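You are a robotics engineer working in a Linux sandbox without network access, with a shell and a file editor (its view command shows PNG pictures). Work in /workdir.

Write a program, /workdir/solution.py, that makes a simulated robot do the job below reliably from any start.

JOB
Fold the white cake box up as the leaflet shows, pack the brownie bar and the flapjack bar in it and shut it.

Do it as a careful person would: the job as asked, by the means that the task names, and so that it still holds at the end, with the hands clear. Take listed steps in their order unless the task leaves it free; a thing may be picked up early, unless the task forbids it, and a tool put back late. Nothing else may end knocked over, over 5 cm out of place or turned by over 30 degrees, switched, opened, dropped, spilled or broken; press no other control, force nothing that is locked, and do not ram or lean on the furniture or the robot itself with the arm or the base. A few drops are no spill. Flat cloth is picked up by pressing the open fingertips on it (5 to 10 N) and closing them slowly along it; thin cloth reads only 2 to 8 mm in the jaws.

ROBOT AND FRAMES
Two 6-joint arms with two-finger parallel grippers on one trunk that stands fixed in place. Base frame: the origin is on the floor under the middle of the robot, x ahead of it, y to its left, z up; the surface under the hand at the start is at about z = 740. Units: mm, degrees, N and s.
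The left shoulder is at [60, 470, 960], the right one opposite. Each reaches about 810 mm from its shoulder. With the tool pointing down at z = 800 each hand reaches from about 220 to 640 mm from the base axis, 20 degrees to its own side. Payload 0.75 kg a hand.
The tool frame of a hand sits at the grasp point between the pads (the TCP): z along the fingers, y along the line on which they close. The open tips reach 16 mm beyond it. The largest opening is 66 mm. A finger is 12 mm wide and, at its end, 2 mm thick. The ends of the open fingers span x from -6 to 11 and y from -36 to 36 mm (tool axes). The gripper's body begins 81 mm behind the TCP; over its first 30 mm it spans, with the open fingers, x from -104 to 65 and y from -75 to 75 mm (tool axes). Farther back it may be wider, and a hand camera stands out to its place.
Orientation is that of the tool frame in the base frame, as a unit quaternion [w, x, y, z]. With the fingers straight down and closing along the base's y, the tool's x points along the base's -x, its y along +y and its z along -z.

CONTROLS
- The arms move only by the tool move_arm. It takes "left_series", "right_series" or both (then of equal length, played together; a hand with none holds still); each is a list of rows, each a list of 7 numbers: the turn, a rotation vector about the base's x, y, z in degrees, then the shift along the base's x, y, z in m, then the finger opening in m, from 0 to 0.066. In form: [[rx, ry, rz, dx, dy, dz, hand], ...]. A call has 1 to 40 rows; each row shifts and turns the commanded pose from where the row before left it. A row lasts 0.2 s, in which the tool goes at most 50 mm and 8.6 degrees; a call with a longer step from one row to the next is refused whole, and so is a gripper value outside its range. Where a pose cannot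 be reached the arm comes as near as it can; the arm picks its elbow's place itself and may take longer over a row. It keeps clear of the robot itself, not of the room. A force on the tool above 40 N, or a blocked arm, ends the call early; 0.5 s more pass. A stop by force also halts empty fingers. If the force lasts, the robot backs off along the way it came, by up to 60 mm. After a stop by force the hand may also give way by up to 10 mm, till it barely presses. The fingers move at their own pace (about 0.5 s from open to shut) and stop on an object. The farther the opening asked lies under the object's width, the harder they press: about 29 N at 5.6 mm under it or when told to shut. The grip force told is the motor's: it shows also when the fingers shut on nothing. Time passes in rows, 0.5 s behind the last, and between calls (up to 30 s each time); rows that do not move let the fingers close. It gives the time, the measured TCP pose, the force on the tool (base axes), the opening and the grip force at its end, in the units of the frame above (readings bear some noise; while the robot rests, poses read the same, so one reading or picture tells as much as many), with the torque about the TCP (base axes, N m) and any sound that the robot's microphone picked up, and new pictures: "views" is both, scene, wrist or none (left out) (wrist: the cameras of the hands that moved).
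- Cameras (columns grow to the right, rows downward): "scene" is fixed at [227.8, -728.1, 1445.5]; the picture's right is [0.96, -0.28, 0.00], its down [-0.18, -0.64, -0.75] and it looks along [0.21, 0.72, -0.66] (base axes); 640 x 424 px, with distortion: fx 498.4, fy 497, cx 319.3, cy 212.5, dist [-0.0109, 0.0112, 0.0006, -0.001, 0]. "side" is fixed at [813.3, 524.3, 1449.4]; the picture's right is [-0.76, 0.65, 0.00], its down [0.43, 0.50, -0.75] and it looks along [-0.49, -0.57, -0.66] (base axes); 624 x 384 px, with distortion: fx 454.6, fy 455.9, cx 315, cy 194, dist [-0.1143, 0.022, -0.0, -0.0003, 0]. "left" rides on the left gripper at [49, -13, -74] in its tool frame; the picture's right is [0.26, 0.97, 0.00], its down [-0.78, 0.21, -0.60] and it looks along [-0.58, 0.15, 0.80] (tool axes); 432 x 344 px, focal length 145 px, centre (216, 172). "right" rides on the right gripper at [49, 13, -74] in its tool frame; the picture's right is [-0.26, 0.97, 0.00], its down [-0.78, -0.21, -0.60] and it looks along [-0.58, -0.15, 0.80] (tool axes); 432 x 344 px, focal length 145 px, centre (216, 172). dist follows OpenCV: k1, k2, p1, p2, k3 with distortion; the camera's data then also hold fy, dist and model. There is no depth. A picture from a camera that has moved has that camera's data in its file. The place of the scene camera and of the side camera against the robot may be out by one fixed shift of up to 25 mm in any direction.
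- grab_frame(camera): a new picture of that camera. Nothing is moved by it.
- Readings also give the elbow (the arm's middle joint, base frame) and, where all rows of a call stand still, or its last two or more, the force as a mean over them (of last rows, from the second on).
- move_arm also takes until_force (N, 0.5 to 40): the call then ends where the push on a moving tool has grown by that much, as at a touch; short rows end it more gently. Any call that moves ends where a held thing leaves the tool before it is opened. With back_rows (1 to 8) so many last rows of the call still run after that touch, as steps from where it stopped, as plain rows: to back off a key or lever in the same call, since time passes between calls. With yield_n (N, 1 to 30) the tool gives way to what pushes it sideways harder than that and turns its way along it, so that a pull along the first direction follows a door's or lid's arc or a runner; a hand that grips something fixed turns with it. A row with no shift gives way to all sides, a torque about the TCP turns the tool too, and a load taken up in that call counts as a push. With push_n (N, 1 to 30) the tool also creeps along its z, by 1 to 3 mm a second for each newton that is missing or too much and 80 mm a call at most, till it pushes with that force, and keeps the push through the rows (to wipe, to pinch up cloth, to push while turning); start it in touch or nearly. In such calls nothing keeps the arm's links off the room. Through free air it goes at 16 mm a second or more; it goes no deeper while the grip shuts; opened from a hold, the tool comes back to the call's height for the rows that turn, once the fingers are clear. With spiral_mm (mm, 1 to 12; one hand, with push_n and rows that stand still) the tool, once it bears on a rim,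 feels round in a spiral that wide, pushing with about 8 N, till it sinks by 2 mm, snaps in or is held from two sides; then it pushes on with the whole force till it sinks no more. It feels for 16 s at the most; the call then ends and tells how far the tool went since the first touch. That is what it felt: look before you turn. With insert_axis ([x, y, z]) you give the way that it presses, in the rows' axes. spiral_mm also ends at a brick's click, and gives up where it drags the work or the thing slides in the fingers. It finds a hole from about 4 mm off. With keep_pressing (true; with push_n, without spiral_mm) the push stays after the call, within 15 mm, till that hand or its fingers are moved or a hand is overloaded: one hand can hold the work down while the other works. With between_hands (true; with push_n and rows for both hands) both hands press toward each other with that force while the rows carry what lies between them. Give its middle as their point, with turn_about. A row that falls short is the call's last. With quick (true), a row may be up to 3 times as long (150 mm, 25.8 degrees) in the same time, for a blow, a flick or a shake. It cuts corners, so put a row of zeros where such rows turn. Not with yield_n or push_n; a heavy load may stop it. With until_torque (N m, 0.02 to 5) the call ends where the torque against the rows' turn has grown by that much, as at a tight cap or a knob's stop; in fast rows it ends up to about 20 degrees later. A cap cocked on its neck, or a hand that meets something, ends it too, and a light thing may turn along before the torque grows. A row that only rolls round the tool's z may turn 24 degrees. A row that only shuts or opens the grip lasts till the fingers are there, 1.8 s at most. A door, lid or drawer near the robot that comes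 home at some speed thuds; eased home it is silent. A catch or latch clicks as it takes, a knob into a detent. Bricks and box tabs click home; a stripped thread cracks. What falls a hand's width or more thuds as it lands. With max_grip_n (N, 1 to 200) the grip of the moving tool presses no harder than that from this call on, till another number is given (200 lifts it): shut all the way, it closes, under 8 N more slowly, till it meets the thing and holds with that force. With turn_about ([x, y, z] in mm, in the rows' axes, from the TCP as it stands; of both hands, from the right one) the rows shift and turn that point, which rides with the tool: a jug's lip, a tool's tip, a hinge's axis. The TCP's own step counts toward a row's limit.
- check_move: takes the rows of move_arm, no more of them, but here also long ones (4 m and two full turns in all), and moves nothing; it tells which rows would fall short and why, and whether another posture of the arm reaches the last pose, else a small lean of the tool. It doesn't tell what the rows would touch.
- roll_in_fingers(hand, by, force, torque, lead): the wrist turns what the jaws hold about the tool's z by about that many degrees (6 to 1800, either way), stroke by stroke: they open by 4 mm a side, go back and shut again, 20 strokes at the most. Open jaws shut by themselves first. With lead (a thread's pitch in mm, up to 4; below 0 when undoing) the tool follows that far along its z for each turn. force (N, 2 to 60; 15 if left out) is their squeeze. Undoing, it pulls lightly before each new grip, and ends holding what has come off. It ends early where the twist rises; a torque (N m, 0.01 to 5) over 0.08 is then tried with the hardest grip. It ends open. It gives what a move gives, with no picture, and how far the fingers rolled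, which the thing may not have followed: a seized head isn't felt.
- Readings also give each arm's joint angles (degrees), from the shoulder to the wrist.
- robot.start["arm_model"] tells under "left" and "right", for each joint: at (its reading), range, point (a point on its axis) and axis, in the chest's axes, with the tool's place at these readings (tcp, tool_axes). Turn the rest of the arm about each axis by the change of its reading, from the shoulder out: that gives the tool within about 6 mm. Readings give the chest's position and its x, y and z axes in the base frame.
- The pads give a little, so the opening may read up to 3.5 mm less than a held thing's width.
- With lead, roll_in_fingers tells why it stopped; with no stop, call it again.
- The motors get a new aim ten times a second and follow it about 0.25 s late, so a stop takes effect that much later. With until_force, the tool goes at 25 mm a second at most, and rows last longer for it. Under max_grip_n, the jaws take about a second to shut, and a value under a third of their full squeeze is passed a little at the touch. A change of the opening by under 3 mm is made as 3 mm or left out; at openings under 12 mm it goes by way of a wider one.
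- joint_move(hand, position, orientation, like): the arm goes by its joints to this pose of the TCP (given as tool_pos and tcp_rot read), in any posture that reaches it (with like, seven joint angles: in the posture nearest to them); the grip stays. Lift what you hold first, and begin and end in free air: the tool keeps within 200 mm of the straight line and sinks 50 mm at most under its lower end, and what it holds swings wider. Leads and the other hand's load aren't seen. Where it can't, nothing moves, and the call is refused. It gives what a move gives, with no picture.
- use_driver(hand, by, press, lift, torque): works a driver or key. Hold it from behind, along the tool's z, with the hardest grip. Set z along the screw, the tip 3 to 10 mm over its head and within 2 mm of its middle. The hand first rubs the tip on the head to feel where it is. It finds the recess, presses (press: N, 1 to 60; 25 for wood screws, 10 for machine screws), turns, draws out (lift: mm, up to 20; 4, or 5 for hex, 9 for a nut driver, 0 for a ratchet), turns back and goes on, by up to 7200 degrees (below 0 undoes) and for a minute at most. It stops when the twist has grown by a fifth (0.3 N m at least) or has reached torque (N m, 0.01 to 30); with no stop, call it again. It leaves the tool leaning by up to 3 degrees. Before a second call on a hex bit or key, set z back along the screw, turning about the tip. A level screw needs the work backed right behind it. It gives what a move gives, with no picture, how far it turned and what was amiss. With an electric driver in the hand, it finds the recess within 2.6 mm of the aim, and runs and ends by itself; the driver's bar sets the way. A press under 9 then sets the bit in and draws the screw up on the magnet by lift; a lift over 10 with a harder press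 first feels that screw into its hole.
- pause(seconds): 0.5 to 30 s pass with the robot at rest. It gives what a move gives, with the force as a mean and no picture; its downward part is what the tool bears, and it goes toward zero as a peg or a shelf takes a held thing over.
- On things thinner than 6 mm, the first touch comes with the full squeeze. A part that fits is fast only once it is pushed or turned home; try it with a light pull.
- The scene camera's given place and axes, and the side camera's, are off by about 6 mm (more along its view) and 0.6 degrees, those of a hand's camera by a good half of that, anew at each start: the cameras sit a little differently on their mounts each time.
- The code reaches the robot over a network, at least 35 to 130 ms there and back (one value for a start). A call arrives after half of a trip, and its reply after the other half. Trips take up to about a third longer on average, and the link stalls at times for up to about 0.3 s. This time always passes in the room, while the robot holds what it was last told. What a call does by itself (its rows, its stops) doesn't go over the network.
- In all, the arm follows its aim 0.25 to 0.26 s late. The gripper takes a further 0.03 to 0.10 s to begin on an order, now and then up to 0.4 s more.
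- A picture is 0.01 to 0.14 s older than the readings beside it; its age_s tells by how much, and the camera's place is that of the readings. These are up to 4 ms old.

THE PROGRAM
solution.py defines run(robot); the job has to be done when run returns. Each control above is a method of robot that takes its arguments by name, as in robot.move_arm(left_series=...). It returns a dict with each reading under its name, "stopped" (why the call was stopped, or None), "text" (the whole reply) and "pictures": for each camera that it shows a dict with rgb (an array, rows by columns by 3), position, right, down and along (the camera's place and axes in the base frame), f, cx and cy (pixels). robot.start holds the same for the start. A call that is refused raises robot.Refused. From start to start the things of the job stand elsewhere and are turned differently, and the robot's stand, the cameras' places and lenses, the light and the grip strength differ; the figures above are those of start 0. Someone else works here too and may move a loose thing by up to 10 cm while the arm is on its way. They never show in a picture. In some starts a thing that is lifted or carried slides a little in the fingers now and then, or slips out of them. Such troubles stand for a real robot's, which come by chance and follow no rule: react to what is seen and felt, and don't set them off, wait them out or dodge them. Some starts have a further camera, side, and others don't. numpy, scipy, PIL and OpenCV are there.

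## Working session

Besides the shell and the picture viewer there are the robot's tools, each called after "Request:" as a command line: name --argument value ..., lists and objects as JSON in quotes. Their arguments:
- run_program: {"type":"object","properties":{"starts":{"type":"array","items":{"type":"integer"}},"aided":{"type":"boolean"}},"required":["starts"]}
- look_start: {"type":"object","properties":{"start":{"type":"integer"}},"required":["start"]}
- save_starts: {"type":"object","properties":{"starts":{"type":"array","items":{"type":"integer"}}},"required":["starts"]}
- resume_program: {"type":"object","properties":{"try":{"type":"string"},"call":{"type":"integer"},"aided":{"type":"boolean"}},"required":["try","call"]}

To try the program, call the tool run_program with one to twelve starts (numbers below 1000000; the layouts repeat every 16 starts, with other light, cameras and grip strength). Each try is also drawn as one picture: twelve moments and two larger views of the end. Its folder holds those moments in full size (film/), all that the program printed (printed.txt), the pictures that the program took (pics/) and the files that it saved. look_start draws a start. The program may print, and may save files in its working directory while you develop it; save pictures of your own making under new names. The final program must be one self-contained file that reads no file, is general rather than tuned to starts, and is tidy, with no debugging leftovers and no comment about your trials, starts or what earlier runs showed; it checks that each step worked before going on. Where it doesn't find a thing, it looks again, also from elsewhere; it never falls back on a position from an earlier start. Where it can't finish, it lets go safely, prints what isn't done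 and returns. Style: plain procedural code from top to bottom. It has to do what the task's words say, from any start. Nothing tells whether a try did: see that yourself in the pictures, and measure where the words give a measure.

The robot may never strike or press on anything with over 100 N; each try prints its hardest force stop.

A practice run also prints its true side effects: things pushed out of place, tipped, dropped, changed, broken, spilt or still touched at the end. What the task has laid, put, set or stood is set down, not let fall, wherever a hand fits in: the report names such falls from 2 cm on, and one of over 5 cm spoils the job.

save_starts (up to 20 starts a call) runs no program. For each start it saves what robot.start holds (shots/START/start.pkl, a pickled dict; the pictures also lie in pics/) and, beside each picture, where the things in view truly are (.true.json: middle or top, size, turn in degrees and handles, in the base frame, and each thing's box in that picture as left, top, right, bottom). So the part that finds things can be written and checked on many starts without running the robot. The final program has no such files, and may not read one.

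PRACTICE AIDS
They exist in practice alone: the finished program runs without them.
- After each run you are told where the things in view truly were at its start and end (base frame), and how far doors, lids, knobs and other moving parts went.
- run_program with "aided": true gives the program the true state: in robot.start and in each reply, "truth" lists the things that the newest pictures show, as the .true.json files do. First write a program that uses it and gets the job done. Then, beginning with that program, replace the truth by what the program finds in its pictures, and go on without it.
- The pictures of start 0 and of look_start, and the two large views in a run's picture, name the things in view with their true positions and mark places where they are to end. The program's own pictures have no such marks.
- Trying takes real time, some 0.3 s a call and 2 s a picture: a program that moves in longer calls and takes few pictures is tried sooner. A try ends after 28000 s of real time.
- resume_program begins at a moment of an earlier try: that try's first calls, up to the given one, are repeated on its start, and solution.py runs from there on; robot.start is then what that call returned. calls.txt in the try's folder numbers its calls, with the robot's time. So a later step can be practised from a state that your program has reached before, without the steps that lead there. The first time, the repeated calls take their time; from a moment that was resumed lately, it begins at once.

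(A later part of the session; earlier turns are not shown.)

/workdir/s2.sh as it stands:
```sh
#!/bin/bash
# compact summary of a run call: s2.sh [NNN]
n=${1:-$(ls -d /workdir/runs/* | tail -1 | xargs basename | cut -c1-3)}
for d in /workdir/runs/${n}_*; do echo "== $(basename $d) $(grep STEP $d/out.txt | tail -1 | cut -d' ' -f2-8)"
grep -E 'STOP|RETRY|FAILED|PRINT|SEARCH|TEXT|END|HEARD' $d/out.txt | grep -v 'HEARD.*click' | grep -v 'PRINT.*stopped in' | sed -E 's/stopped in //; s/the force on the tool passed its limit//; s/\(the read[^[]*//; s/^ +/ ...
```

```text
truly, at the start (base frame, mm): white cake box middle [343.0, -166.0, 741.0], turned 160.0 degrees; brownie bar middle [322.0, 100.0, 749.0], turned -9.0 degrees; white cake box inside top [342.0, -167.0, 743.0], turned 160.0 degrees; flapjack bar middle [525.0, 177.0, 749.0], turned 114.0 degrees; white cake box inner wall middle [402.0, -3.0, 741.0], turned to -0.0 degrees (shut 90.0, open 0.0); white cake box right front ear middle [280.0, -23.0, 741.0], turned to -0.0 degrees (shut 90.0, open 0.0); white cake box wall top middle [392.0, -31.0, 741.0], turned to -0.0 degrees (shut 90.0, open 0.0); white cake box front wall middle [382.0, -59.0, 741.0], turned to -0.0 degrees (shut 90.0, open 0.0); white cake box right side middle [241.0, -129.0, 741.0], turned to -0.0 degrees (shut 90.0, open 0.0); white cake box back wall middle [304.0, -272.0, 741.0], turned to -0.0 degrees (shut 90.0, open 0.0); white cake box right back ear middle [203.0, -234.0, 741.0], turned to 0.0 degrees (shut 90.0, open 0.0); white cake box left front ear middle [483.0, -97.0, 741.0], turned to -0.0 degrees (shut 90.0, open 0.0); white cake box left side middle [445.0, -203.0, 741.0], turned to -0.0 degrees (shut 90.0, open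 0.0); white cake box left back ear middle [406.0, -308.0, 741.0], turned to 0.0 degrees (shut 90.0, open 0.0); white cake box lid middle [267.0, -374.0, 741.0], turned to 0.0 degrees (shut 90.0, open 0.0); white cake box right lid wing middle [174.0, -343.0, 741.0], turned to 0.0 degrees (shut 90.0, open 0.0)
truly, at the end (base frame, mm): white cake box middle [402.0, 108.0, 741.0], turned -179.0 degrees; brownie bar middle [402.0, 129.0, 752.0], turned 91.0 degrees; white cake box inside top [402.0, 106.0, 743.0], turned -179.0 degrees; flapjack bar middle [402.0, 68.0, 752.0], turned 92.0 degrees; white cake box wall top middle [401.0, 191.0, 794.0], turned to 91.8 degrees (shut 90.0, open 0.0); white cake box right front ear middle [349.0, 190.0, 768.0], turned to 89.6 degrees (shut 90.0, open 0.0); white cake box front wall middle [401.0, 195.0, 768.0], turned to 89.5 degrees (shut 90.0, open 0.0); white cake box inner wall middle [401.0, 188.0, 768.0], turned to 87.4 degrees (shut 90.0, open 0.0); white cake box lid flap middle [401.0, 183.0, 772.0], turned to 87.6 degrees (shut 90.0, open 0.0); white cake box left front ear middle [452.0, 192.0, 767.0], turned to 89.6 degrees (shut 90.0, open 0.0); white cake box lid middle [403.0, 101.0, 794.0], turned to 92.1 degrees (shut 90.0, open 0.0); white cake box right lid wing middle [327.0, 103.0, 774.0], turned to 93.8 degrees (shut 90.0, open 0.0); white cake box right side middle [321.0, 106.0, 768.0], turned to 89.9 degrees (shut 90.0, open 0.0); white cake box left lid wing middle [479.0, 106.0, 774.0], turned to 91.7 degrees (shut 90.0, open 0.0); white cake box left side middle [483.0, 109.0, 768.0], turned to 91.4 degrees (shut 90.0, open 0.0); white cake box right back ear middle [352.0, 25.0, 768.0], turned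 to 92.5 degrees (shut 90.0, open 0.0)
truly, parts that move: white cake box inner wall turns from 90 (shut) to 0 (open) degrees: -0 at the start, -0 to 113.8 on the way, 87.4 at the end; white cake box right front ear turns from 90 (shut) to 0 (open) degrees: -0 at the start, -56.1 to 151.9 on the way, 89.6 at the end; white cake box wall top turns from 90 (shut) to 0 (open) degrees: -0 at the start, -0 to 96.6 on the way, 91.8 at the end; white cake box front wall turns from 90 (shut) to 0 (open) degrees: -0 at the start, -0.1 to 90.5 on the way, 89.5 at the end; white cake box right side turns from 90 (shut) to 0 (open) degrees: -0 at the start, -0 to 154.1 on the way, 89.9 at the end; white cake box back wall turns from 90 (shut) to 0 (open) degrees: -0 at the start, -1.7 to 90.6 on the way, 87.9 at the end; white cake box right back ear turns from 90 (shut) to 0 (open) degrees: 0 at the start, -56.1 to 157.1 on the way, 92.5 at the end; white cake box left front ear turns from 90 (shut) to 0 (open) degrees: -0 at the start, -71 to 149.1 on the way, 89.6 at the end

start 221: the program ran to its end; ended at 1180 s after 626 calls; force stops 0; side effects: none; picture: runs/163_start221/film.png
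truly, at the start (base frame, mm): white cake box middle [364.0, -102.0, 742.0], turned 156.0 degrees; brownie bar middle [355.0, 180.0, 749.0], turned 138.0 degrees; white cake box inside top [363.0, -104.0, 743.0], turned 156.0 degrees; flapjack bar middle [493.0, 163.0, 749.0], turned 89.0 degrees; white cake box right side middle [264.0, -59.0, 742.0], turned to 0.0 degrees (shut 90.0, open 0.0); white cake box back wall middle [318.0, -206.0, 742.0], turned to -0.0 degrees (shut 90.0, open 0.0); white cake box front wall middle [409.0, 2.0, 742.0], turned to -0.0 degrees (shut 90.0, open 0.0); white cake box right back ear middle [220.0, -162.0, 742.0], turned to 0.0 degrees (shut 90.0, open 0.0); white cake box left side middle [463.0, -145.0, 742.0], turned to -0.0 degrees (shut 90.0, open 0.0); white cake box right front ear middle [309.0, 44.0, 742.0], turned to -0.0 degrees (shut 90.0, open 0.0); white cake box wall top middle [421.0, 29.0, 742.0], turned to 0.0 degrees (shut 90.0, open 0.0); white cake box left back ear middle [418.0, -248.0, 742.0], turned to 0.0 degrees (shut 90.0, open 0.0); white cake box left front ear middle [508.0, -42.0, 742.0], turned to 0.0 degrees (shut 90.0, open 0.0); white cake box inner wall middle [433.0, 56.0, 742.0], turned to 0.0 degrees (shut 90.0, open 0.0); white cake box lid middle [275.0, -305.0, 741.0], turned to 0.0 degrees (shut 90.0, open 0.0); white cake box right lid wing middle [184.0, -269.0, 742.0], turned to 0.0 degrees (shut 90.0, open 0.0)
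truly, at the end (base frame, mm): white cake box middle [397.0, 110.0, 741.0], turned 180.0 degrees; brownie bar middle [398.0, 133.0, 752.0], turned 89.0 degrees; white cake box inside top [397.0, 109.0, 743.0], turned 180.0 degrees; flapjack bar middle [401.0, 68.0, 752.0], turned 90.0 degrees; white cake box wall top middle [398.0, 194.0, 794.0], turned to 92.7 degrees (shut 90.0, open 0.0); white cake box right front ear middle [346.0, 194.0, 768.0], turned to 89.6 degrees (shut 90.0, open 0.0); white cake box front wall middle [398.0, 197.0, 768.0], turned to 89.5 degrees (shut 90.0, open 0.0); white cake box lid flap middle [398.0, 186.0, 773.0], turned to 87.8 degrees (shut 90.0, open 0.0); white cake box inner wall middle [398.0, 190.0, 768.0], turned to 86.5 degrees (shut 90.0, open 0.0); white cake box left front ear middle [450.0, 193.0, 768.0], turned to 89.6 degrees (shut 90.0, open 0.0); white cake box lid middle [397.0, 104.0, 795.0], turned to 91.9 degrees (shut 90.0, open 0.0); white cake box right lid wing middle [322.0, 108.0, 774.0], turned to 93.2 degrees (shut 90.0, open 0.0); white cake box right side middle [316.0, 111.0, 768.0], turned to 89.9 degrees (shut 90.0, open 0.0); white cake box left lid wing middle [474.0, 106.0, 774.0], turned to 91.2 degrees (shut 90.0, open 0.0); white cake box left side middle [479.0, 110.0, 768.0], turned to 90.5 degrees (shut 90.0, open 0.0); white cake box right back ear middle [345.0, 29.0, 768.0], turned to 92.5 degrees (shut 90.0, open 0.0)
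truly, parts that move: white cake box right side turns from 90 (shut) to 0 (open) degrees: 0 at the start, 0 to 157.5 on the way, 89.9 at the end; white cake box back wall turns from 90 (shut) to 0 (open) degrees: -0 at the start, -1.7 to 90.6 on the way, 87.9 at the end; white cake box front wall turns from 90 (shut) to 0 (open) degrees: -0 at the start, -0.1 to 90.5 on the way, 89.5 at the end; white cake box right back ear turns from 90 (shut) to 0 (open) degrees: 0 at the start, -67.4 to 157.6 on the way, 92.5 at the end; white cake box left side turns from 90 (shut) to 0 (open) degrees: -0 at the start, -0 to 158.9 on the way, 90.5 at the end; white cake box right front ear turns from 90 (shut) to 0 (open) degrees: -0 at the start, -67.5 to 150.4 on the way, 89.6 at the end; white cake box wall top turns from 90 (shut) to 0 (open) degrees: 0 at the start, 0 to 97 on the way, 92.7 at the end; white cake box left back ear turns from 90 (shut) to 0 (open) degrees: 0 at the start, -71.5 to 158.9 on the way, 92.7 at the end

start 222: the program ran to its end; ended at 1167 s after 620 calls; force stops 0; side effects: none; picture: runs/163_start222/film.png
truly, at the start (base frame, mm): white cake box middle [395.0, -107.0, 741.0], turned 160.0 degrees; brownie bar middle [366.0, 159.0, 749.0], turned 84.0 degrees; white cake box inside top [395.0, -108.0, 743.0], turned 160.0 degrees; flapjack bar middle [521.0, 205.0, 749.0], turned -58.0 degrees; white cake box back wall middle [356.0, -213.0, 741.0], turned to -0.0 degrees (shut 90.0, open 0.0); white cake box left side middle [497.0, -144.0, 741.0], turned to -0.0 degrees (shut 90.0, open 0.0); white cake box left back ear middle [458.0, -250.0, 741.0], turned to 0.0 degrees (shut 90.0, open 0.0); white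 cake box right side middle [294.0, -69.0, 741.0], turned to -0.0 degrees (shut 90.0, open 0.0); white cake box right back ear middle [255.0, -175.0, 741.0], turned to 0.0 degrees (shut 90.0, open 0.0); white cake box front wall middle [435.0, 0.0, 741.0], turned to -0.0 degrees (shut 90.0, open 0.0); white cake box lid middle [319.0, -314.0, 741.0], turned to 0.0 degrees (shut 90.0, open 0.0); white cake box left front ear middle [536.0, -39.0, 741.0], turned to -0.0 degrees (shut 90.0, open 0.0); white cake box wall top middle [445.0, 28.0, 741.0], turned to -0.0 degrees (shut 90.0, open 0.0); white cake box left lid wing middle [409.0, -351.0, 741.0], turned to 0.0 degrees (shut 90.0, open 0.0); white cake box right front ear middle [333.0, 36.0, 741.0], turned to -0.0 degrees (shut 90.0, open 0.0); white cake box right lid wing middle [226.0, -283.0, 741.0], turned to 0.0 degrees (shut 90.0, open 0.0)
truly, at the end (base frame, mm): white cake box middle [398.0, 109.0, 741.0], turned -179.0 degrees; brownie bar middle [399.0, 127.0, 752.0], turned 91.0 degrees; white cake box inside top [398.0, 107.0, 743.0], turned -179.0 degrees; flapjack bar middle [399.0, 68.0, 752.0], turned -89.0 degrees; white cake box wall top middle [397.0, 192.0, 794.0], turned to 93.3 degrees (shut 90.0, open 0.0); white cake box right front ear middle [346.0, 192.0, 768.0], turned to 89.6 degrees (shut 90.0, open 0.0); white cake box front wall middle [397.0, 196.0, 768.0], turned to 89.5 degrees (shut 90.0, open 0.0); white cake box inner wall middle [397.0, 189.0, 768.0], turned to 86.9 degrees (shut 90.0, open 0.0); white cake box lid flap middle [397.0, 185.0, 772.0], turned to 86.2 degrees (shut 90.0, open 0.0); white cake box left front ear middle [449.0, 193.0, 767.0], turned to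 89.6 degrees (shut 90.0, open 0.0); white cake box lid middle [398.0, 102.0, 794.0], turned to 92.5 degrees (shut 90.0, open 0.0); white cake box right lid wing middle [322.0, 104.0, 774.0], turned to 91.7 degrees (shut 90.0, open 0.0); white cake box right side middle [317.0, 108.0, 768.0], turned to 90.8 degrees (shut 90.0, open 0.0); white cake box left lid wing middle [475.0, 106.0, 774.0], turned to 90.2 degrees (shut 90.0, open 0.0); white cake box left side middle [479.0, 110.0, 768.0], turned to 91.3 degrees (shut 90.0, open 0.0); white cake box right back ear middle [347.0, 25.0, 768.0], turned to 90.0 degrees (shut 90.0, open 0.0)
truly, parts that move: white cake box back wall turns from 90 (shut) to 0 (open) degrees: -0 at the start, -1.2 to 90.6 on the way, 87.6 at the end; white cake box left side turns from 90 (shut) to 0 (open) degrees: -0 at the start, -0 to 159.1 on the way, 91.3 at the end; white cake box left back ear turns from 90 (shut) to 0 (open) degrees: 0 at the start, -72 to 159.5 on the way, 90.3 at the end; white cake box right side turns from 90 (shut) to 0 (open) degrees: -0 at the start, -0 to 157.4 on the way, 90.8 at the end; white cake box right back ear turns from 90 (shut) to 0 (open) degrees: 0 at the start, -67.1 to 158.4 on the way, 90 at the end; white cake box front wall turns from 90 (shut) to 0 (open) degrees: -0 at the start, -0.1 to 90.6 on the way, 89.5 at the end; white cake box lid turns from 90 (shut) to 0 (open) degrees: 0 at the start, -0.3 to 92.6 on the way, 92.5 at the end; white cake box left front ear turns from 90 (shut) to 0 (open) degrees: -0 at the start, -72 to 148 on the way, 89.6 at the end

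start 223: the program ran to its end; ended at 1236 s after 657 calls; force stops 2, the hardest at 40 N; side effects: none; picture: runs/163_start223/film.png
truly, at the start (base frame, mm): white cake box middle [448.0, -91.0, 741.0], turned -178.0 degrees; brownie bar middle [321.0, 173.0, 749.0], turned -9.0 degrees; white cake box inside top [448.0, -93.0, 743.0], turned -178.0 degrees; flapjack bar middle [585.0, 151.0, 749.0], turned -30.0 degrees; white cake box right side middle [340.0, -95.0, 741.0], turned to -0.0 degrees (shut 90.0, open 0.0); white cake box right back ear middle [344.0, -208.0, 741.0], turned to 0.0 degrees (shut 90.0, open 0.0); white cake box right front ear middle [336.0, 17.0, 741.0], turned to -0.0 degrees (shut 90.0, open 0.0); white cake box back wall middle [452.0, -205.0, 741.0], turned to -0.0 degrees (shut 90.0, open 0.0); white cake box front wall middle [444.0, 22.0, 741.0], turned to -0.0 degrees (shut 90.0, open 0.0); white cake box right lid wing middle [359.0, -319.0, 741.0], turned to 0.0 degrees (shut 90.0, open 0.0); white cake box wall top middle [443.0, 52.0, 741.0], turned to -0.0 degrees (shut 90.0, open 0.0); white cake box lid middle [456.0, -313.0, 741.0], turned to 0.0 degrees (shut 90.0, open 0.0); white cake box left side middle [556.0, -88.0, 741.0], turned to -0.0 degrees (shut 90.0, open 0.0); white cake box inner wall middle [442.0, 81.0, 741.0], turned to -0.0 degrees (shut 90.0, open 0.0); white cake box left back ear middle [560.0, -200.0, 741.0], turned to 0.0 degrees (shut 90.0, open 0.0); white cake box left front ear middle [552.0, 25.0, 741.0], turned to -0.0 degrees (shut 90.0, open 0.0)
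truly, at the end (base frame, mm): white cake box middle [392.0, 106.0, 741.0], turned 178.0 degrees; brownie bar middle [392.0, 123.0, 752.0], turned 88.0 degrees; white cake box inside top [392.0, 104.0, 743.0], turned 178.0 degrees; flapjack bar middle [387.0, 63.0, 752.0], turned 88.0 degrees; white cake box wall top middle [396.0, 189.0, 794.0], turned to 91.8 degrees (shut 90.0, open 0.0); white cake box right front ear middle [344.0, 191.0, 768.0], turned to 89.6 degrees (shut 90.0, open 0.0); white cake box front wall middle [396.0, 193.0, 768.0], turned to 89.5 degrees (shut 90.0, open 0.0); white cake box lid flap middle [395.0, 181.0, 774.0], turned to 88.1 degrees (shut 90.0, open 0.0); white cake box inner wall middle [396.0, 186.0, 768.0], turned to 87.4 degrees (shut 90.0, open 0.0); white cake box left front ear middle [447.0, 187.0, 767.0], turned to 89.6 degrees (shut 90.0, open 0.0); white cake box lid middle [392.0, 99.0, 795.0], turned to 91.6 degrees (shut 90.0, open 0.0); white cake box right lid wing middle [317.0, 106.0, 775.0], turned to 94.4 degrees (shut 90.0, open 0.0); white cake box right side middle [311.0, 109.0, 768.0], turned to 89.8 degrees (shut 90.0, open 0.0); white cake box left lid wing middle [466.0, 100.0, 775.0], turned to 97.6 degrees (shut 90.0, open 0.0); white cake box left side middle [473.0, 103.0, 768.0], turned to 91.4 degrees (shut 90.0, open 0.0); white cake box right back ear middle [337.0, 26.0, 768.0], turned to 92.0 degrees (shut 90.0, open 0.0)
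truly, parts that move: white cake box right side turns from 90 (shut) to 0 (open) degrees: -0 at the start, -0 to 156.7 on the way, 89.8 at the end; white cake box right back ear turns from 90 (shut) to 0 (open) degrees: 0 at the start, -64.6 to 157.1 on the way, 92 at the end; white cake box right front ear turns from 90 (shut) to 0 (open) degrees: -0 at the start, -64.7 to 148.8 on the way, 89.6 at the end; white cake box back wall turns from 90 (shut) to 0 (open) degrees: -0 at the start, -1.8 to 90.6 on the way, 87.8 at the end; white cake box front wall turns from 90 (shut) to 0 (open) degrees: -0 at the start, -0.1 to 90.5 on the way, 89.5 at the end; white cake box right lid wing turns from 90 (shut) to 0 (open) degrees: 0 at the start, 0 to 158.6 on the way, 94.4 at the end; white cake box wall top turns from 90 (shut) to 0 (open) degrees: -0 at the start, -0 to 96.5 on the way, 91.8 at the end; white cake box lid turns from 90 (shut) to 0 (open) degrees: 0 at the start, -0.7 to 91.6 on the way, 91.6 at the end
```

```bash
cd /workdir; n=$(ls -d runs/* | tail -1 | xargs basename | cut -c1-3); ./s2.sh $n | grep -v -e 'held thing left' -e 'RETRY bring_blank 1$' | cut -c1-125; for d in runs/${n}_*; do grep -E '^  EAR' $d/out.txt | awk '{printf "%s %s %s|", $2, $4, $5}' | sed -E 's#/-?[0-9.]+##g'; grep -E '^  FOLD' $d/out.txt | awk '{printf "%s %s %s|", $2, $4, $5}'; echo; done
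```

```text
== 163_start212 29 shut ok call 636 t=1216 cpu=2
RETRY lift_flap LW 1
END RS=90 LS=91 RFE=90 LFE=90 RBE=92 LBE=93 FW=90 WT=90 IW=89 BW=88 LID=92 RW=95 LW=97 LF=88 [-2. 19. 12.] [  2. -40.  12.]
== 163_start213 29 shut ok call 608 t=1150 cpu=2
RETRY lift_flap RW 1
END RS=91 LS=91 RFE=90 LFE=90 RBE=91 LBE=94 FW=90 WT=92 IW=88 BW=41 LID=92 RW=94 LW=91 LF=87 [-2. 19. 12.] [  1. -43.  12.]
== 163_start214 29 shut ok call 663 t=1289 cpu=2
STOP 78 bring_blank:1022>slide:1005 row 5 (right hand):  at 40 N [-16.  16.   4.] [8. 5. 0.]
SEARCH [ 403.7 -135.5  -31.4] -> [ 403.7 -131.5  -30.2]
RETRY bring_blank 2
RETRY bring_blank 3
END RS=90 LS=91 RFE=90 LFE=90 RBE=94 LBE=94 FW=90 WT=92 IW=87 BW=42 LID=92 RW=93 LW=95 LF=88 [-1. 23. 12.] [  1. -39.  12.]
== 163_start215 29 shut ok call 608 t=1204 cpu=2
END RS=90 LS=90 RFE=90 LFE=90 RBE=93 LBE=94 FW=90 WT=92 IW=88 BW=42 LID=92 RW=94 LW=97 LF=88 [-0. 21. 12.] [  2. -41.  12.]
== 163_start216 29 shut ok call 632 t=1175 cpu=2
RETRY fold_ear -1 1 1
END RS=90 LS=91 RFE=90 LFE=90 RBE=92 LBE=93 FW=90 WT=92 IW=87 BW=42 LID=92 RW=94 LW=92 LF=88 [-0. 21. 12.] [ -1. -40.  12.]
== 163_start217 29 shut ok call 643 t=1186 cpu=2
SEARCH [284.8 -18.   29.5] -> [284.8 -18.   29.5]
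RETRY bring_blank 2
RETRY pack flapjack -40 1
END RS=90 LS=90 RFE=90 LFE=90 RBE=94 LBE=93 FW=90 WT=89 IW=90 BW=41 LID=92 RW=92 LW=95 LF=88 [ 2. 18. 12.] [  0. -41.  12.]
== 163_start218 29 shut ok call 602 t=1162 cpu=2
END RS=90 LS=90 RFE=90 LFE=90 RBE=92 LBE=94 FW=90 WT=90 IW=89 BW=88 LID=92 RW=95 LW=96 LF=88 [ 0. 21. 12.] [  1. -43.  12.]
== 163_start219 29 shut ok call 649 t=1252 cpu=2
RETRY lift_flap RW 1
END RS=90 LS=91 RFE=90 LFE=90 RBE=91 LBE=94 FW=90 WT=93 IW=87 BW=88 LID=92 RW=94 LW=95 LF=86 [ 1. 21. 12.] [  0. -42.  12.]
== 163_start220 29 shut ok call 618 t=1214 cpu=2
END RS=90 LS=91 RFE=90 LFE=90 RBE=92 LBE=95 FW=90 WT=92 IW=87 BW=41 LID=92 RW=94 LW=92 LF=88 [ 0. 21. 12.] [ -1. -40.  12.]
== 163_start221 29 shut ok call 626 t=1179 cpu=2
END RS=90 LS=90 RFE=90 LFE=90 RBE=92 LBE=94 FW=90 WT=93 IW=86 BW=42 LID=92 RW=93 LW=91 LF=88 [ 1. 23. 12.] [  4. -42.  12.]
== 163_start222 29 shut ok call 620 t=1166 cpu=2
END RS=91 LS=91 RFE=90 LFE=90 RBE=90 LBE=94 FW=90 WT=93 IW=87 BW=42 LID=92 RW=92 LW=90 LF=86 [ 1. 18. 12.] [  0. -41.  12.]
== 163_start223 29 shut ok call 657 t=1235 cpu=2
STOP 316 roll_front:1295>pinch_wall:1226>grip:298 row 2 (right hand):  at 40 N [-1.  3.  2.] [-1. -2.  2.]
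SEARCH [398.7  -9.5   3.2] -> [402.7  -9.5   3.2]
RETRY roll_front 1
STOP 419 lift_flap:1087 row 4 (right hand):  at 40 N [ 1.  0. -0.] [-5. -4.  1.]
SEARCH [392.9 101.2   0.5] -> [392.9  97.2   0.5]
RETRY lift_flap LW 1
END RS=90 LS=91 RFE=90 LFE=90 RBE=92 LBE=94 FW=90 WT=92 IW=87 BW=41 LID=92 RW=94 LW=98 LF=88 [-1. 17. 12.] [ -3. -43.  12.]
LBE 13:89 31:89|RBE 14:88 30:88|LFE 12:92 28:92|RFE 18:86 32:86|RS 38/12 61/14|LS 45/11 66/11|RW 41/12 63/14|LW 56/22 74/22|LF 42/12 60/15|
LBE 15:91 32:90|RBE 17:82 31:83|LFE 14:92 30:92|RFE 15:85 31:86|RS 44/16 70/17|LS 50/17 70/16|RW 46/16 64/16|LW 48/13 70/13|LF 40/13 57/16|
LBE 12:91 30:89|RBE 16:81 33:82|LFE 13:91 28:91|RFE 14:92 30:91|RS 42/14 65/16|LS 45/11 66/11|RW 48/15 71/15|LW 47/12 67/12|LF 42/12 62/16|
LBE 13:92 28:92|RBE 18:84 33:85|LFE 17:89 34:88|RFE 18:87 33:87|RS 43/14 68/16|LS 46/12 69/13|RW 40/13 60/15|LW 50/15 70/15|LF 39/12 58/15|
LBE 14:91 32:91|RBE 12:83 29:83|LFE 14:92 30:92|RFE 15:78 31:79|RFE 15:92 29:92|RS 44/15 69/18|LS 48/16 71/16|RW 48/16 70/16|LW 51/14 72/14|LF 38/12 56/15|
LBE 11:92 31:88|RBE 14:82 32:82|LFE 15:89 30:89|RFE 19:81 35:82|RS 42/14 66/15|LS 46/16 68/16|RW 40/12 65/14|LW 50/14 71/14|LF 36/12 55/15|
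LBE 13:91 30:90|RBE 15:90 30:90|LFE 15:89 34:84|RFE 17:89 34:89|RS 42/15 66/17|LS 47/14 69/14|RW 43/13 67/14|LW 53/16 71/15|LF 41/12 62/14|
LBE 15:92 31:90|RBE 13:90 28:88|LFE 13:92 28:92|RFE 19:85 34:85|RS 44/14 70/15|LS 49/14 70/15|RW 46/15 69/16|LW 49/14 68/13|LF 39/11 57/13|
LBE 15:91 32:90|RBE 20:81 34:82|LFE 12:92 30:92|RFE 15:89 30:89|RS 41/12 68/14|LS 48/13 69/14|RW 44/13 68/15|LW 52/14 71/14|LF 40/12 60/14|
LBE 15:88 33:88|RBE 19:82 34:83|LFE 13:92 31:90|RFE 17:88 33:88|RS 42/15 67/17|LS 50/13 70/15|RW 42/13 64/15|LW 44/9 64/8|LF 39/12 56/16|
LBE 13:91 30:90|RBE 17:82 33:83|LFE 10:92 26:92|RFE 17:87 32:87|RS 44/16 69/16|LS 48/14 67/14|RW 39/14 58/15|LW 48/14 67/14|LF 42/13 58/17|
LBE 14:91 31:89|RBE 19:84 33:85|LFE 12:89 33:85|RFE 16:86 32:86|RS 42/14 67/17|LS 48/13 69/14|RW 44/15 65/16|LW 49/12 68/13|LF 41/12 62/15|
```

```bash
cd /workdir && cat b2.sh && ./b2.sh && wc -l solution.py && awk 'length>125' solution.py | head && grep -n -i -E "truth|checkpoint|pickle|open\(|dev2|peek|trace_" solution.py | head; tail -50 solution.py
```

```text
#!/bin/bash
# b2.sh [exp]: build the final program, or the program with the harness and an experiment
cd /workdir; cat src/*.py > solution.py
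if [ -n "$1" ]; then n=$(wc -l < solution.py); { echo "HARNESS = $n; HARNESS_END = $((n + 1 + $(wc -l < dev2.py)))"; cat dev2.py; echo "$1"; } >> solution.py; fi
python3 -m py_compile solution.py; python3 -m pyflakes solution.py 2>/dev/null | head
1564 solution.py
       ("locking its inner wall", [(roll_front,)]),
       ("raising its back wall", [(move_on, "lid"), (lift_flap, ("wing", -1)), (lift_flap, ("wing", 1)),
                                  (lift_flap, "flap"), (raise_back,)]),
       ("folding the lid's wings and flap", [(fold_flap, ("wing", -1)), (fold_flap, ("wing", 1)), (fold_flap, "flap"),
                                             (stand_lid,)]),
       ("packing the brownie bar", [(pack, "brownie", 22)]),
       ("packing the flapjack bar", [(pack, "flapjack", -40)]),
       ("shutting the box", [(shut,)])]


def back_off():
    """Let go of whatever the fingers touch, and take both hands out of the way; one that holds the card down goes last."""
    for _ in range(3):
        try:
            for hand in sorted(HANDS, key=lambda hand: state[hand]["push"].any()):
                if tip_of(hand)[2] < TABLE + 200:
                    bear(hand, 0)
                    grip(hand, min(66, state[hand]["width"] + 15) if state[hand]["width"] > 2 else 0)
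                    move(**{hand: drawn_back(hand)}, step=12)
                rest(hand)
            return
        except (Failed, state["robot"].Refused) as trouble:
            print("Backing off:", trouble)


def carry_out(step, *arguments):
    """Repeat a step till it has worked; back off whenever it is cut short, and put the box back if it was pushed away."""
    state["firmness"] = 1.0
    for state["attempt"] in range(ATTEMPTS):
        try:
            if state["part"]:
                place_box(max(-6, 12 - 4 * state["attempt"]))
            if step(*arguments):
                return True
        except (Failed, state["robot"].Refused) as trouble:
            print("Cut short in %s:" % step.__name__, trouble)
            back_off()
            if "sides" in state:
                find_box_again()
    return False


def run(robot):
    set_up(robot)
    for index, (_, steps) in enumerate(JOB):
        if not all(carry_out(*step) for step in steps):
            back_off()
            print("Not done: " + ", ".join(part for part, _ in JOB[index:]) + ".")
            return
    print("The box is folded, packed and shut.")
```

Request:
run_program --starts '[1024,1025,1026,1027,1028,1029,1030,1031,1032,1033,1034,1035]'

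```text
start 1024: the program ran to its end; ended at 1097 s after 542 calls; force stops 0; side effects: none; picture: runs/164_start1024/film.png
truly, at the start (base frame, mm): white cake box middle [415.0, -59.0, 741.0], turned -161.0 degrees; brownie bar middle [340.0, 301.0, 749.0], turned -92.0 degrees; white cake box inside top [415.0, -60.0, 743.0], turned -161.0 degrees; flapjack bar middle [527.0, 154.0, 749.0], turned -102.0 degrees; white cake box inner wall middle [358.0, 105.0, 741.0], turned to -0.0 degrees (shut 90.0, open 0.0); white cake box wall top middle [368.0, 77.0, 741.0], turned to -0.0 degrees (shut 90.0, open 0.0); white cake box left front ear middle [480.0, 83.0, 741.0], turned to -0.0 degrees (shut 90.0, open 0.0); white cake box front wall middle [378.0, 49.0, 741.0], turned to -0.0 degrees (shut 90.0, open 0.0); white cake box right side middle [312.0, -94.0, 741.0], turned to -0.0 degrees (shut 90.0, open 0.0); white cake box right front ear middle [276.0, 13.0, 741.0], turned to -0.0 degrees (shut 90.0, open 0.0); white cake box right back ear middle [349.0, -200.0, 741.0], turned to 0.0 degrees (shut 90.0, open 0.0); white cake box left side middle [517.0, -23.0, 741.0], turned to -0.0 degrees (shut 90.0, open 0.0); white cake box back wall middle [452.0, -166.0, 741.0], turned to -0.0 degrees (shut 90.0, open 0.0); white cake box right lid wing middle [396.0, -303.0, 741.0], turned to 0.0 degrees (shut 90.0, open 0.0); white cake box left back ear middle [553.0, -130.0, 741.0], turned to 0.0 degrees (shut 90.0, open 0.0); white cake box lid middle [487.0, -268.0, 741.0], turned to 0.0 degrees (shut 90.0, open 0.0)
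truly, at the end (base frame, mm): white cake box middle [400.0, 110.0, 741.0], turned -179.0 degrees; brownie bar middle [399.0, 131.0, 752.0], turned -89.0 degrees; white cake box inside top [400.0, 109.0, 743.0], turned -179.0 degrees; flapjack bar middle [399.0, 66.0, 752.0], turned -89.0 degrees; white cake box wall top middle [398.0, 194.0, 794.0], turned to 91.3 degrees (shut 90.0, open 0.0); white cake box right front ear middle [346.0, 193.0, 768.0], turned to 89.6 degrees (shut 90.0, open 0.0); white cake box front wall middle [398.0, 197.0, 768.0], turned to 89.5 degrees (shut 90.0, open 0.0); white cake box inner wall middle [398.0, 190.0, 768.0], turned to 88.3 degrees (shut 90.0, open 0.0); white cake box lid flap middle [398.0, 186.0, 772.0], turned to 86.9 degrees (shut 90.0, open 0.0); white cake box left front ear middle [450.0, 195.0, 767.0], turned to 89.6 degrees (shut 90.0, open 0.0); white cake box lid middle [400.0, 103.0, 794.0], turned to 92.5 degrees (shut 90.0, open 0.0); white cake box right lid wing middle [324.0, 105.0, 774.0], turned to 92.5 degrees (shut 90.0, open 0.0); white cake box right side middle [319.0, 109.0, 768.0], turned to 90.1 degrees (shut 90.0, open 0.0); white cake box left lid wing middle [475.0, 108.0, 774.0], turned to 94.5 degrees (shut 90.0, open 0.0); white cake box left side middle [481.0, 112.0, 768.0], turned to 91.4 degrees (shut 90.0, open 0.0); white cake box right back ear middle [349.0, 26.0, 768.0], turned to 89.7 degrees (shut 90.0, open 0.0)
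truly, parts that move: white cake box inner wall turns from 90 (shut) to 0 (open) degrees: -0 at the start, -0 to 133.9 on the way, 88.3 at the end; white cake box wall top turns from 90 (shut) to 0 (open) degrees: -0 at the start, -0.1 to 95 on the way, 91.3 at the end; white cake box left front ear turns from 90 (shut) to 0 (open) degrees: -0 at the start, -72.8 to 152.9 on the way, 89.6 at the end; white cake box front wall turns from 90 (shut) to 0 (open) degrees: -0 at the start, -0.1 to 90.6 on the way, 89.5 at the end; white cake box right side turns from 90 (shut) to 0 (open) degrees: -0 at the start, -0 to 155.3 on the way, 90.1 at the end; white cake box right front ear turns from 90 (shut) to 0 (open) degrees: -0 at the start, -60.2 to 150.4 on the way, 89.6 at the end; white cake box right back ear turns from 90 (shut) to 0 (open) degrees: 0 at the start, -60.2 to 157.1 on the way, 89.7 at the end; white cake box left side turns from 90 (shut) to 0 (open) degrees: -0 at the start, -0 to 159.2 on the way, 91.4 at the end
The box is folded, packed and shut.

start 1025: the program ran to its end; ended at 1169 s after 565 calls; force stops 0; side effects: none; picture: runs/164_start1025/film.png
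truly, at the start (base frame, mm): white cake box middle [371.0, -75.0, 741.0], turned -154.0 degrees; brownie bar middle [486.0, 333.0, 749.0], turned 47.0 degrees; white cake box inside top [372.0, -77.0, 743.0], turned -154.0 degrees; flapjack bar middle [413.0, 185.0, 749.0], turned 79.0 degrees; white cake box right side middle [274.0, -122.0, 741.0], turned to -0.0 degrees (shut 90.0, open 0.0); white cake box back wall middle [420.0, -177.0, 741.0], turned to -0.0 degrees (shut 90.0, open 0.0); white cake box front wall middle [322.0, 27.0, 741.0], turned to -0.0 degrees (shut 90.0, open 0.0); white cake box right back ear middle [323.0, -224.0, 741.0], turned to 0.0 degrees (shut 90.0, open 0.0); white cake box inner wall middle [296.0, 80.0, 741.0], turned to -0.0 degrees (shut 90.0, open 0.0); white cake box right front ear middle [225.0, -21.0, 741.0], turned to -0.0 degrees (shut 90.0, open 0.0); white cake box left side middle [468.0, -28.0, 741.0], turned to -0.0 degrees (shut 90.0, open 0.0); white cake box left front ear middle [419.0, 73.0, 741.0], turned to -0.0 degrees (shut 90.0, open 0.0); white cake box wall top middle [309.0, 53.0, 741.0], turned to -0.0 degrees (shut 90.0, open 0.0); white cake box left back ear middle [517.0, -130.0, 741.0], turned to 0.0 degrees (shut 90.0, open 0.0); white cake box lid middle [467.0, -275.0, 741.0], turned to 0.0 degrees (shut 90.0, open 0.0); white cake box right lid wing middle [381.0, -320.0, 741.0], turned to 0.0 degrees (shut 90.0, open 0.0)
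truly, at the end (base frame, mm): white cake box middle [385.0, 106.0, 741.0], turned 180.0 degrees; brownie bar middle [384.0, 131.0, 752.0], turned 89.0 degrees; white cake box inside top [385.0, 104.0, 743.0], turned 180.0 degrees; flapjack bar middle [385.0, 69.0, 752.0], turned 89.0 degrees; white cake box wall top middle [385.0, 190.0, 794.0], turned to 91.1 degrees (shut 90.0, open 0.0); white cake box front wall middle [385.0, 193.0, 768.0], turned to 89.5 degrees (shut 90.0, open 0.0); white cake box lid flap middle [385.0, 181.0, 777.0], turned to 88.8 degrees (shut 90.0, open 0.0); white cake box inner wall middle [385.0, 186.0, 768.0], turned to 88.1 degrees (shut 90.0, open 0.0); white cake box left front ear middle [437.0, 189.0, 768.0], turned to 89.6 degrees (shut 90.0, open 0.0); white cake box lid middle [385.0, 99.0, 797.0], turned to 90.7 degrees (shut 90.0, open 0.0); white cake box right lid wing middle [308.0, 103.0, 776.0], turned to 91.3 degrees (shut 90.0, open 0.0); white cake box right side middle [303.0, 106.0, 768.0], turned to 89.8 degrees (shut 90.0, open 0.0); white cake box left lid wing middle [460.0, 103.0, 776.0], turned to 93.9 degrees (shut 90.0, open 0.0); white cake box left side middle [466.0, 106.0, 768.0], turned to 89.9 degrees (shut 90.0, open 0.0); white cake box right back ear middle [332.0, 24.0, 768.0], turned to 91.3 degrees (shut 90.0, open 0.0); white cake box back wall middle [385.0, 18.0, 768.0], turned to 87.7 degrees (shut 90.0, open 0.0)
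truly, parts that move: white cake box right side turns from 90 (shut) to 0 (open) degrees: -0 at the start, -0 to 154.9 on the way, 89.8 at the end; white cake box back wall turns from 90 (shut) to 0 (open) degrees: -0 at the start, -1.7 to 90.6 on the way, 87.7 at the end; white cake box front wall turns from 90 (shut) to 0 (open) degrees: -0 at the start, -0.1 to 90.5 on the way, 89.5 at the end; white cake box right back ear turns from 90 (shut) to 0 (open) degrees: 0 at the start, -58.8 to 157.3 on the way, 91.3 at the end; white cake box inner wall turns from 90 (shut) to 0 (open) degrees: -0 at the start, -0 to 112.6 on the way, 88.1 at the end; white cake box right front ear turns from 90 (shut) to 0 (open) degrees: -0 at the start, -58.8 to 149.6 on the way, 89.6 at the end; white cake box left side turns from 90 (shut) to 0 (open) degrees: -0 at the start, -0 to 154.9 on the way, 89.9 at the end; white cake box left front ear turns from 90 (shut) to 0 (open) degrees: -0 at the start, -58.3 to 149.6 on the way, 89.6 at the end
The box is folded, packed and shut.

start 1026: the program ran to its end; ended at 1213 s after 582 calls; force stops 0; side effects: none; picture: runs/164_start1026/film.png
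truly, at the start (base frame, mm): white cake box middle [419.0, -128.0, 741.0], turned -157.0 degrees; brownie bar middle [305.0, 115.0, 749.0], turned -108.0 degrees; white cake box inside top [419.0, -130.0, 743.0], turned -157.0 degrees; flapjack bar middle [523.0, 226.0, 749.0], turned -178.0 degrees; white cake box right side middle [319.0, -171.0, 741.0], turned to -0.0 degrees (shut 90.0, open 0.0); white cake box inner wall middle [351.0, 30.0, 741.0], turned to -0.0 degrees (shut 90.0, open 0.0); white cake box wall top middle [362.0, 3.0, 741.0], turned to -0.0 degrees (shut 90.0, open 0.0); white cake box right front ear middle [275.0, -67.0, 741.0], turned to -0.0 degrees (shut 90.0, open 0.0); white cake box right back ear middle [364.0, -274.0, 741.0], turned to 0.0 degrees (shut 90.0, open 0.0); white cake box front wall middle [374.0, -24.0, 741.0], turned to -0.0 degrees (shut 90.0, open 0.0); white cake box back wall middle [463.0, -232.0, 741.0], turned to -0.0 degrees (shut 90.0, open 0.0); white cake box left front ear middle [474.0, 18.0, 741.0], turned to -0.0 degrees (shut 90.0, open 0.0); white cake box left side middle [518.0, -86.0, 741.0], turned to -0.0 degrees (shut 90.0, open 0.0); white cake box right lid wing middle [417.0, -373.0, 741.0], turned to 0.0 degrees (shut 90.0, open 0.0); white cake box left back ear middle [562.0, -189.0, 741.0], turned to 0.0 degrees (shut 90.0, open 0.0); white cake box lid middle [506.0, -332.0, 741.0], turned to 0.0 degrees (shut 90.0, open 0.0)
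truly, at the end (base frame, mm): white cake box middle [386.0, 112.0, 741.0], turned 178.0 degrees; brownie bar middle [388.0, 129.0, 752.0], turned -91.0 degrees; flapjack bar middle [385.0, 68.0, 752.0], turned -91.0 degrees; white cake box wall top middle [388.0, 196.0, 795.0], turned to 88.4 degrees (shut 90.0, open 0.0); white cake box right front ear middle [336.0, 197.0, 768.0], turned to 89.6 degrees (shut 90.0, open 0.0); white cake box front wall middle [388.0, 199.0, 768.0], turned to 89.5 degrees (shut 90.0, open 0.0); white cake box inner wall middle [388.0, 192.0, 769.0], turned to 91.2 degrees (shut 90.0, open 0.0); white cake box lid flap middle [388.0, 188.0, 772.0], turned to 87.1 degrees (shut 90.0, open 0.0); white cake box left front ear middle [440.0, 194.0, 767.0], turned to 89.6 degrees (shut 90.0, open 0.0); white cake box lid middle [385.0, 105.0, 794.0], turned to 92.3 degrees (shut 90.0, open 0.0); white cake box right lid wing middle [310.0, 111.0, 774.0], turned to 93.4 degrees (shut 90.0, open 0.0); white cake box right side middle [305.0, 115.0, 768.0], turned to 90.9 degrees (shut 90.0, open 0.0); white cake box left lid wing middle [460.0, 107.0, 774.0], turned to 96.9 degrees (shut 90.0, open 0.0); white cake box left side middle [467.0, 110.0, 768.0], turned to 91.0 degrees (shut 90.0, open 0.0); white cake box right back ear middle [332.0, 31.0, 768.0], turned to 91.4 degrees (shut 90.0, open 0.0); white cake box back wall middle [383.0, 25.0, 768.0], turned to 87.7 degrees (shut 90.0, open 0.0)
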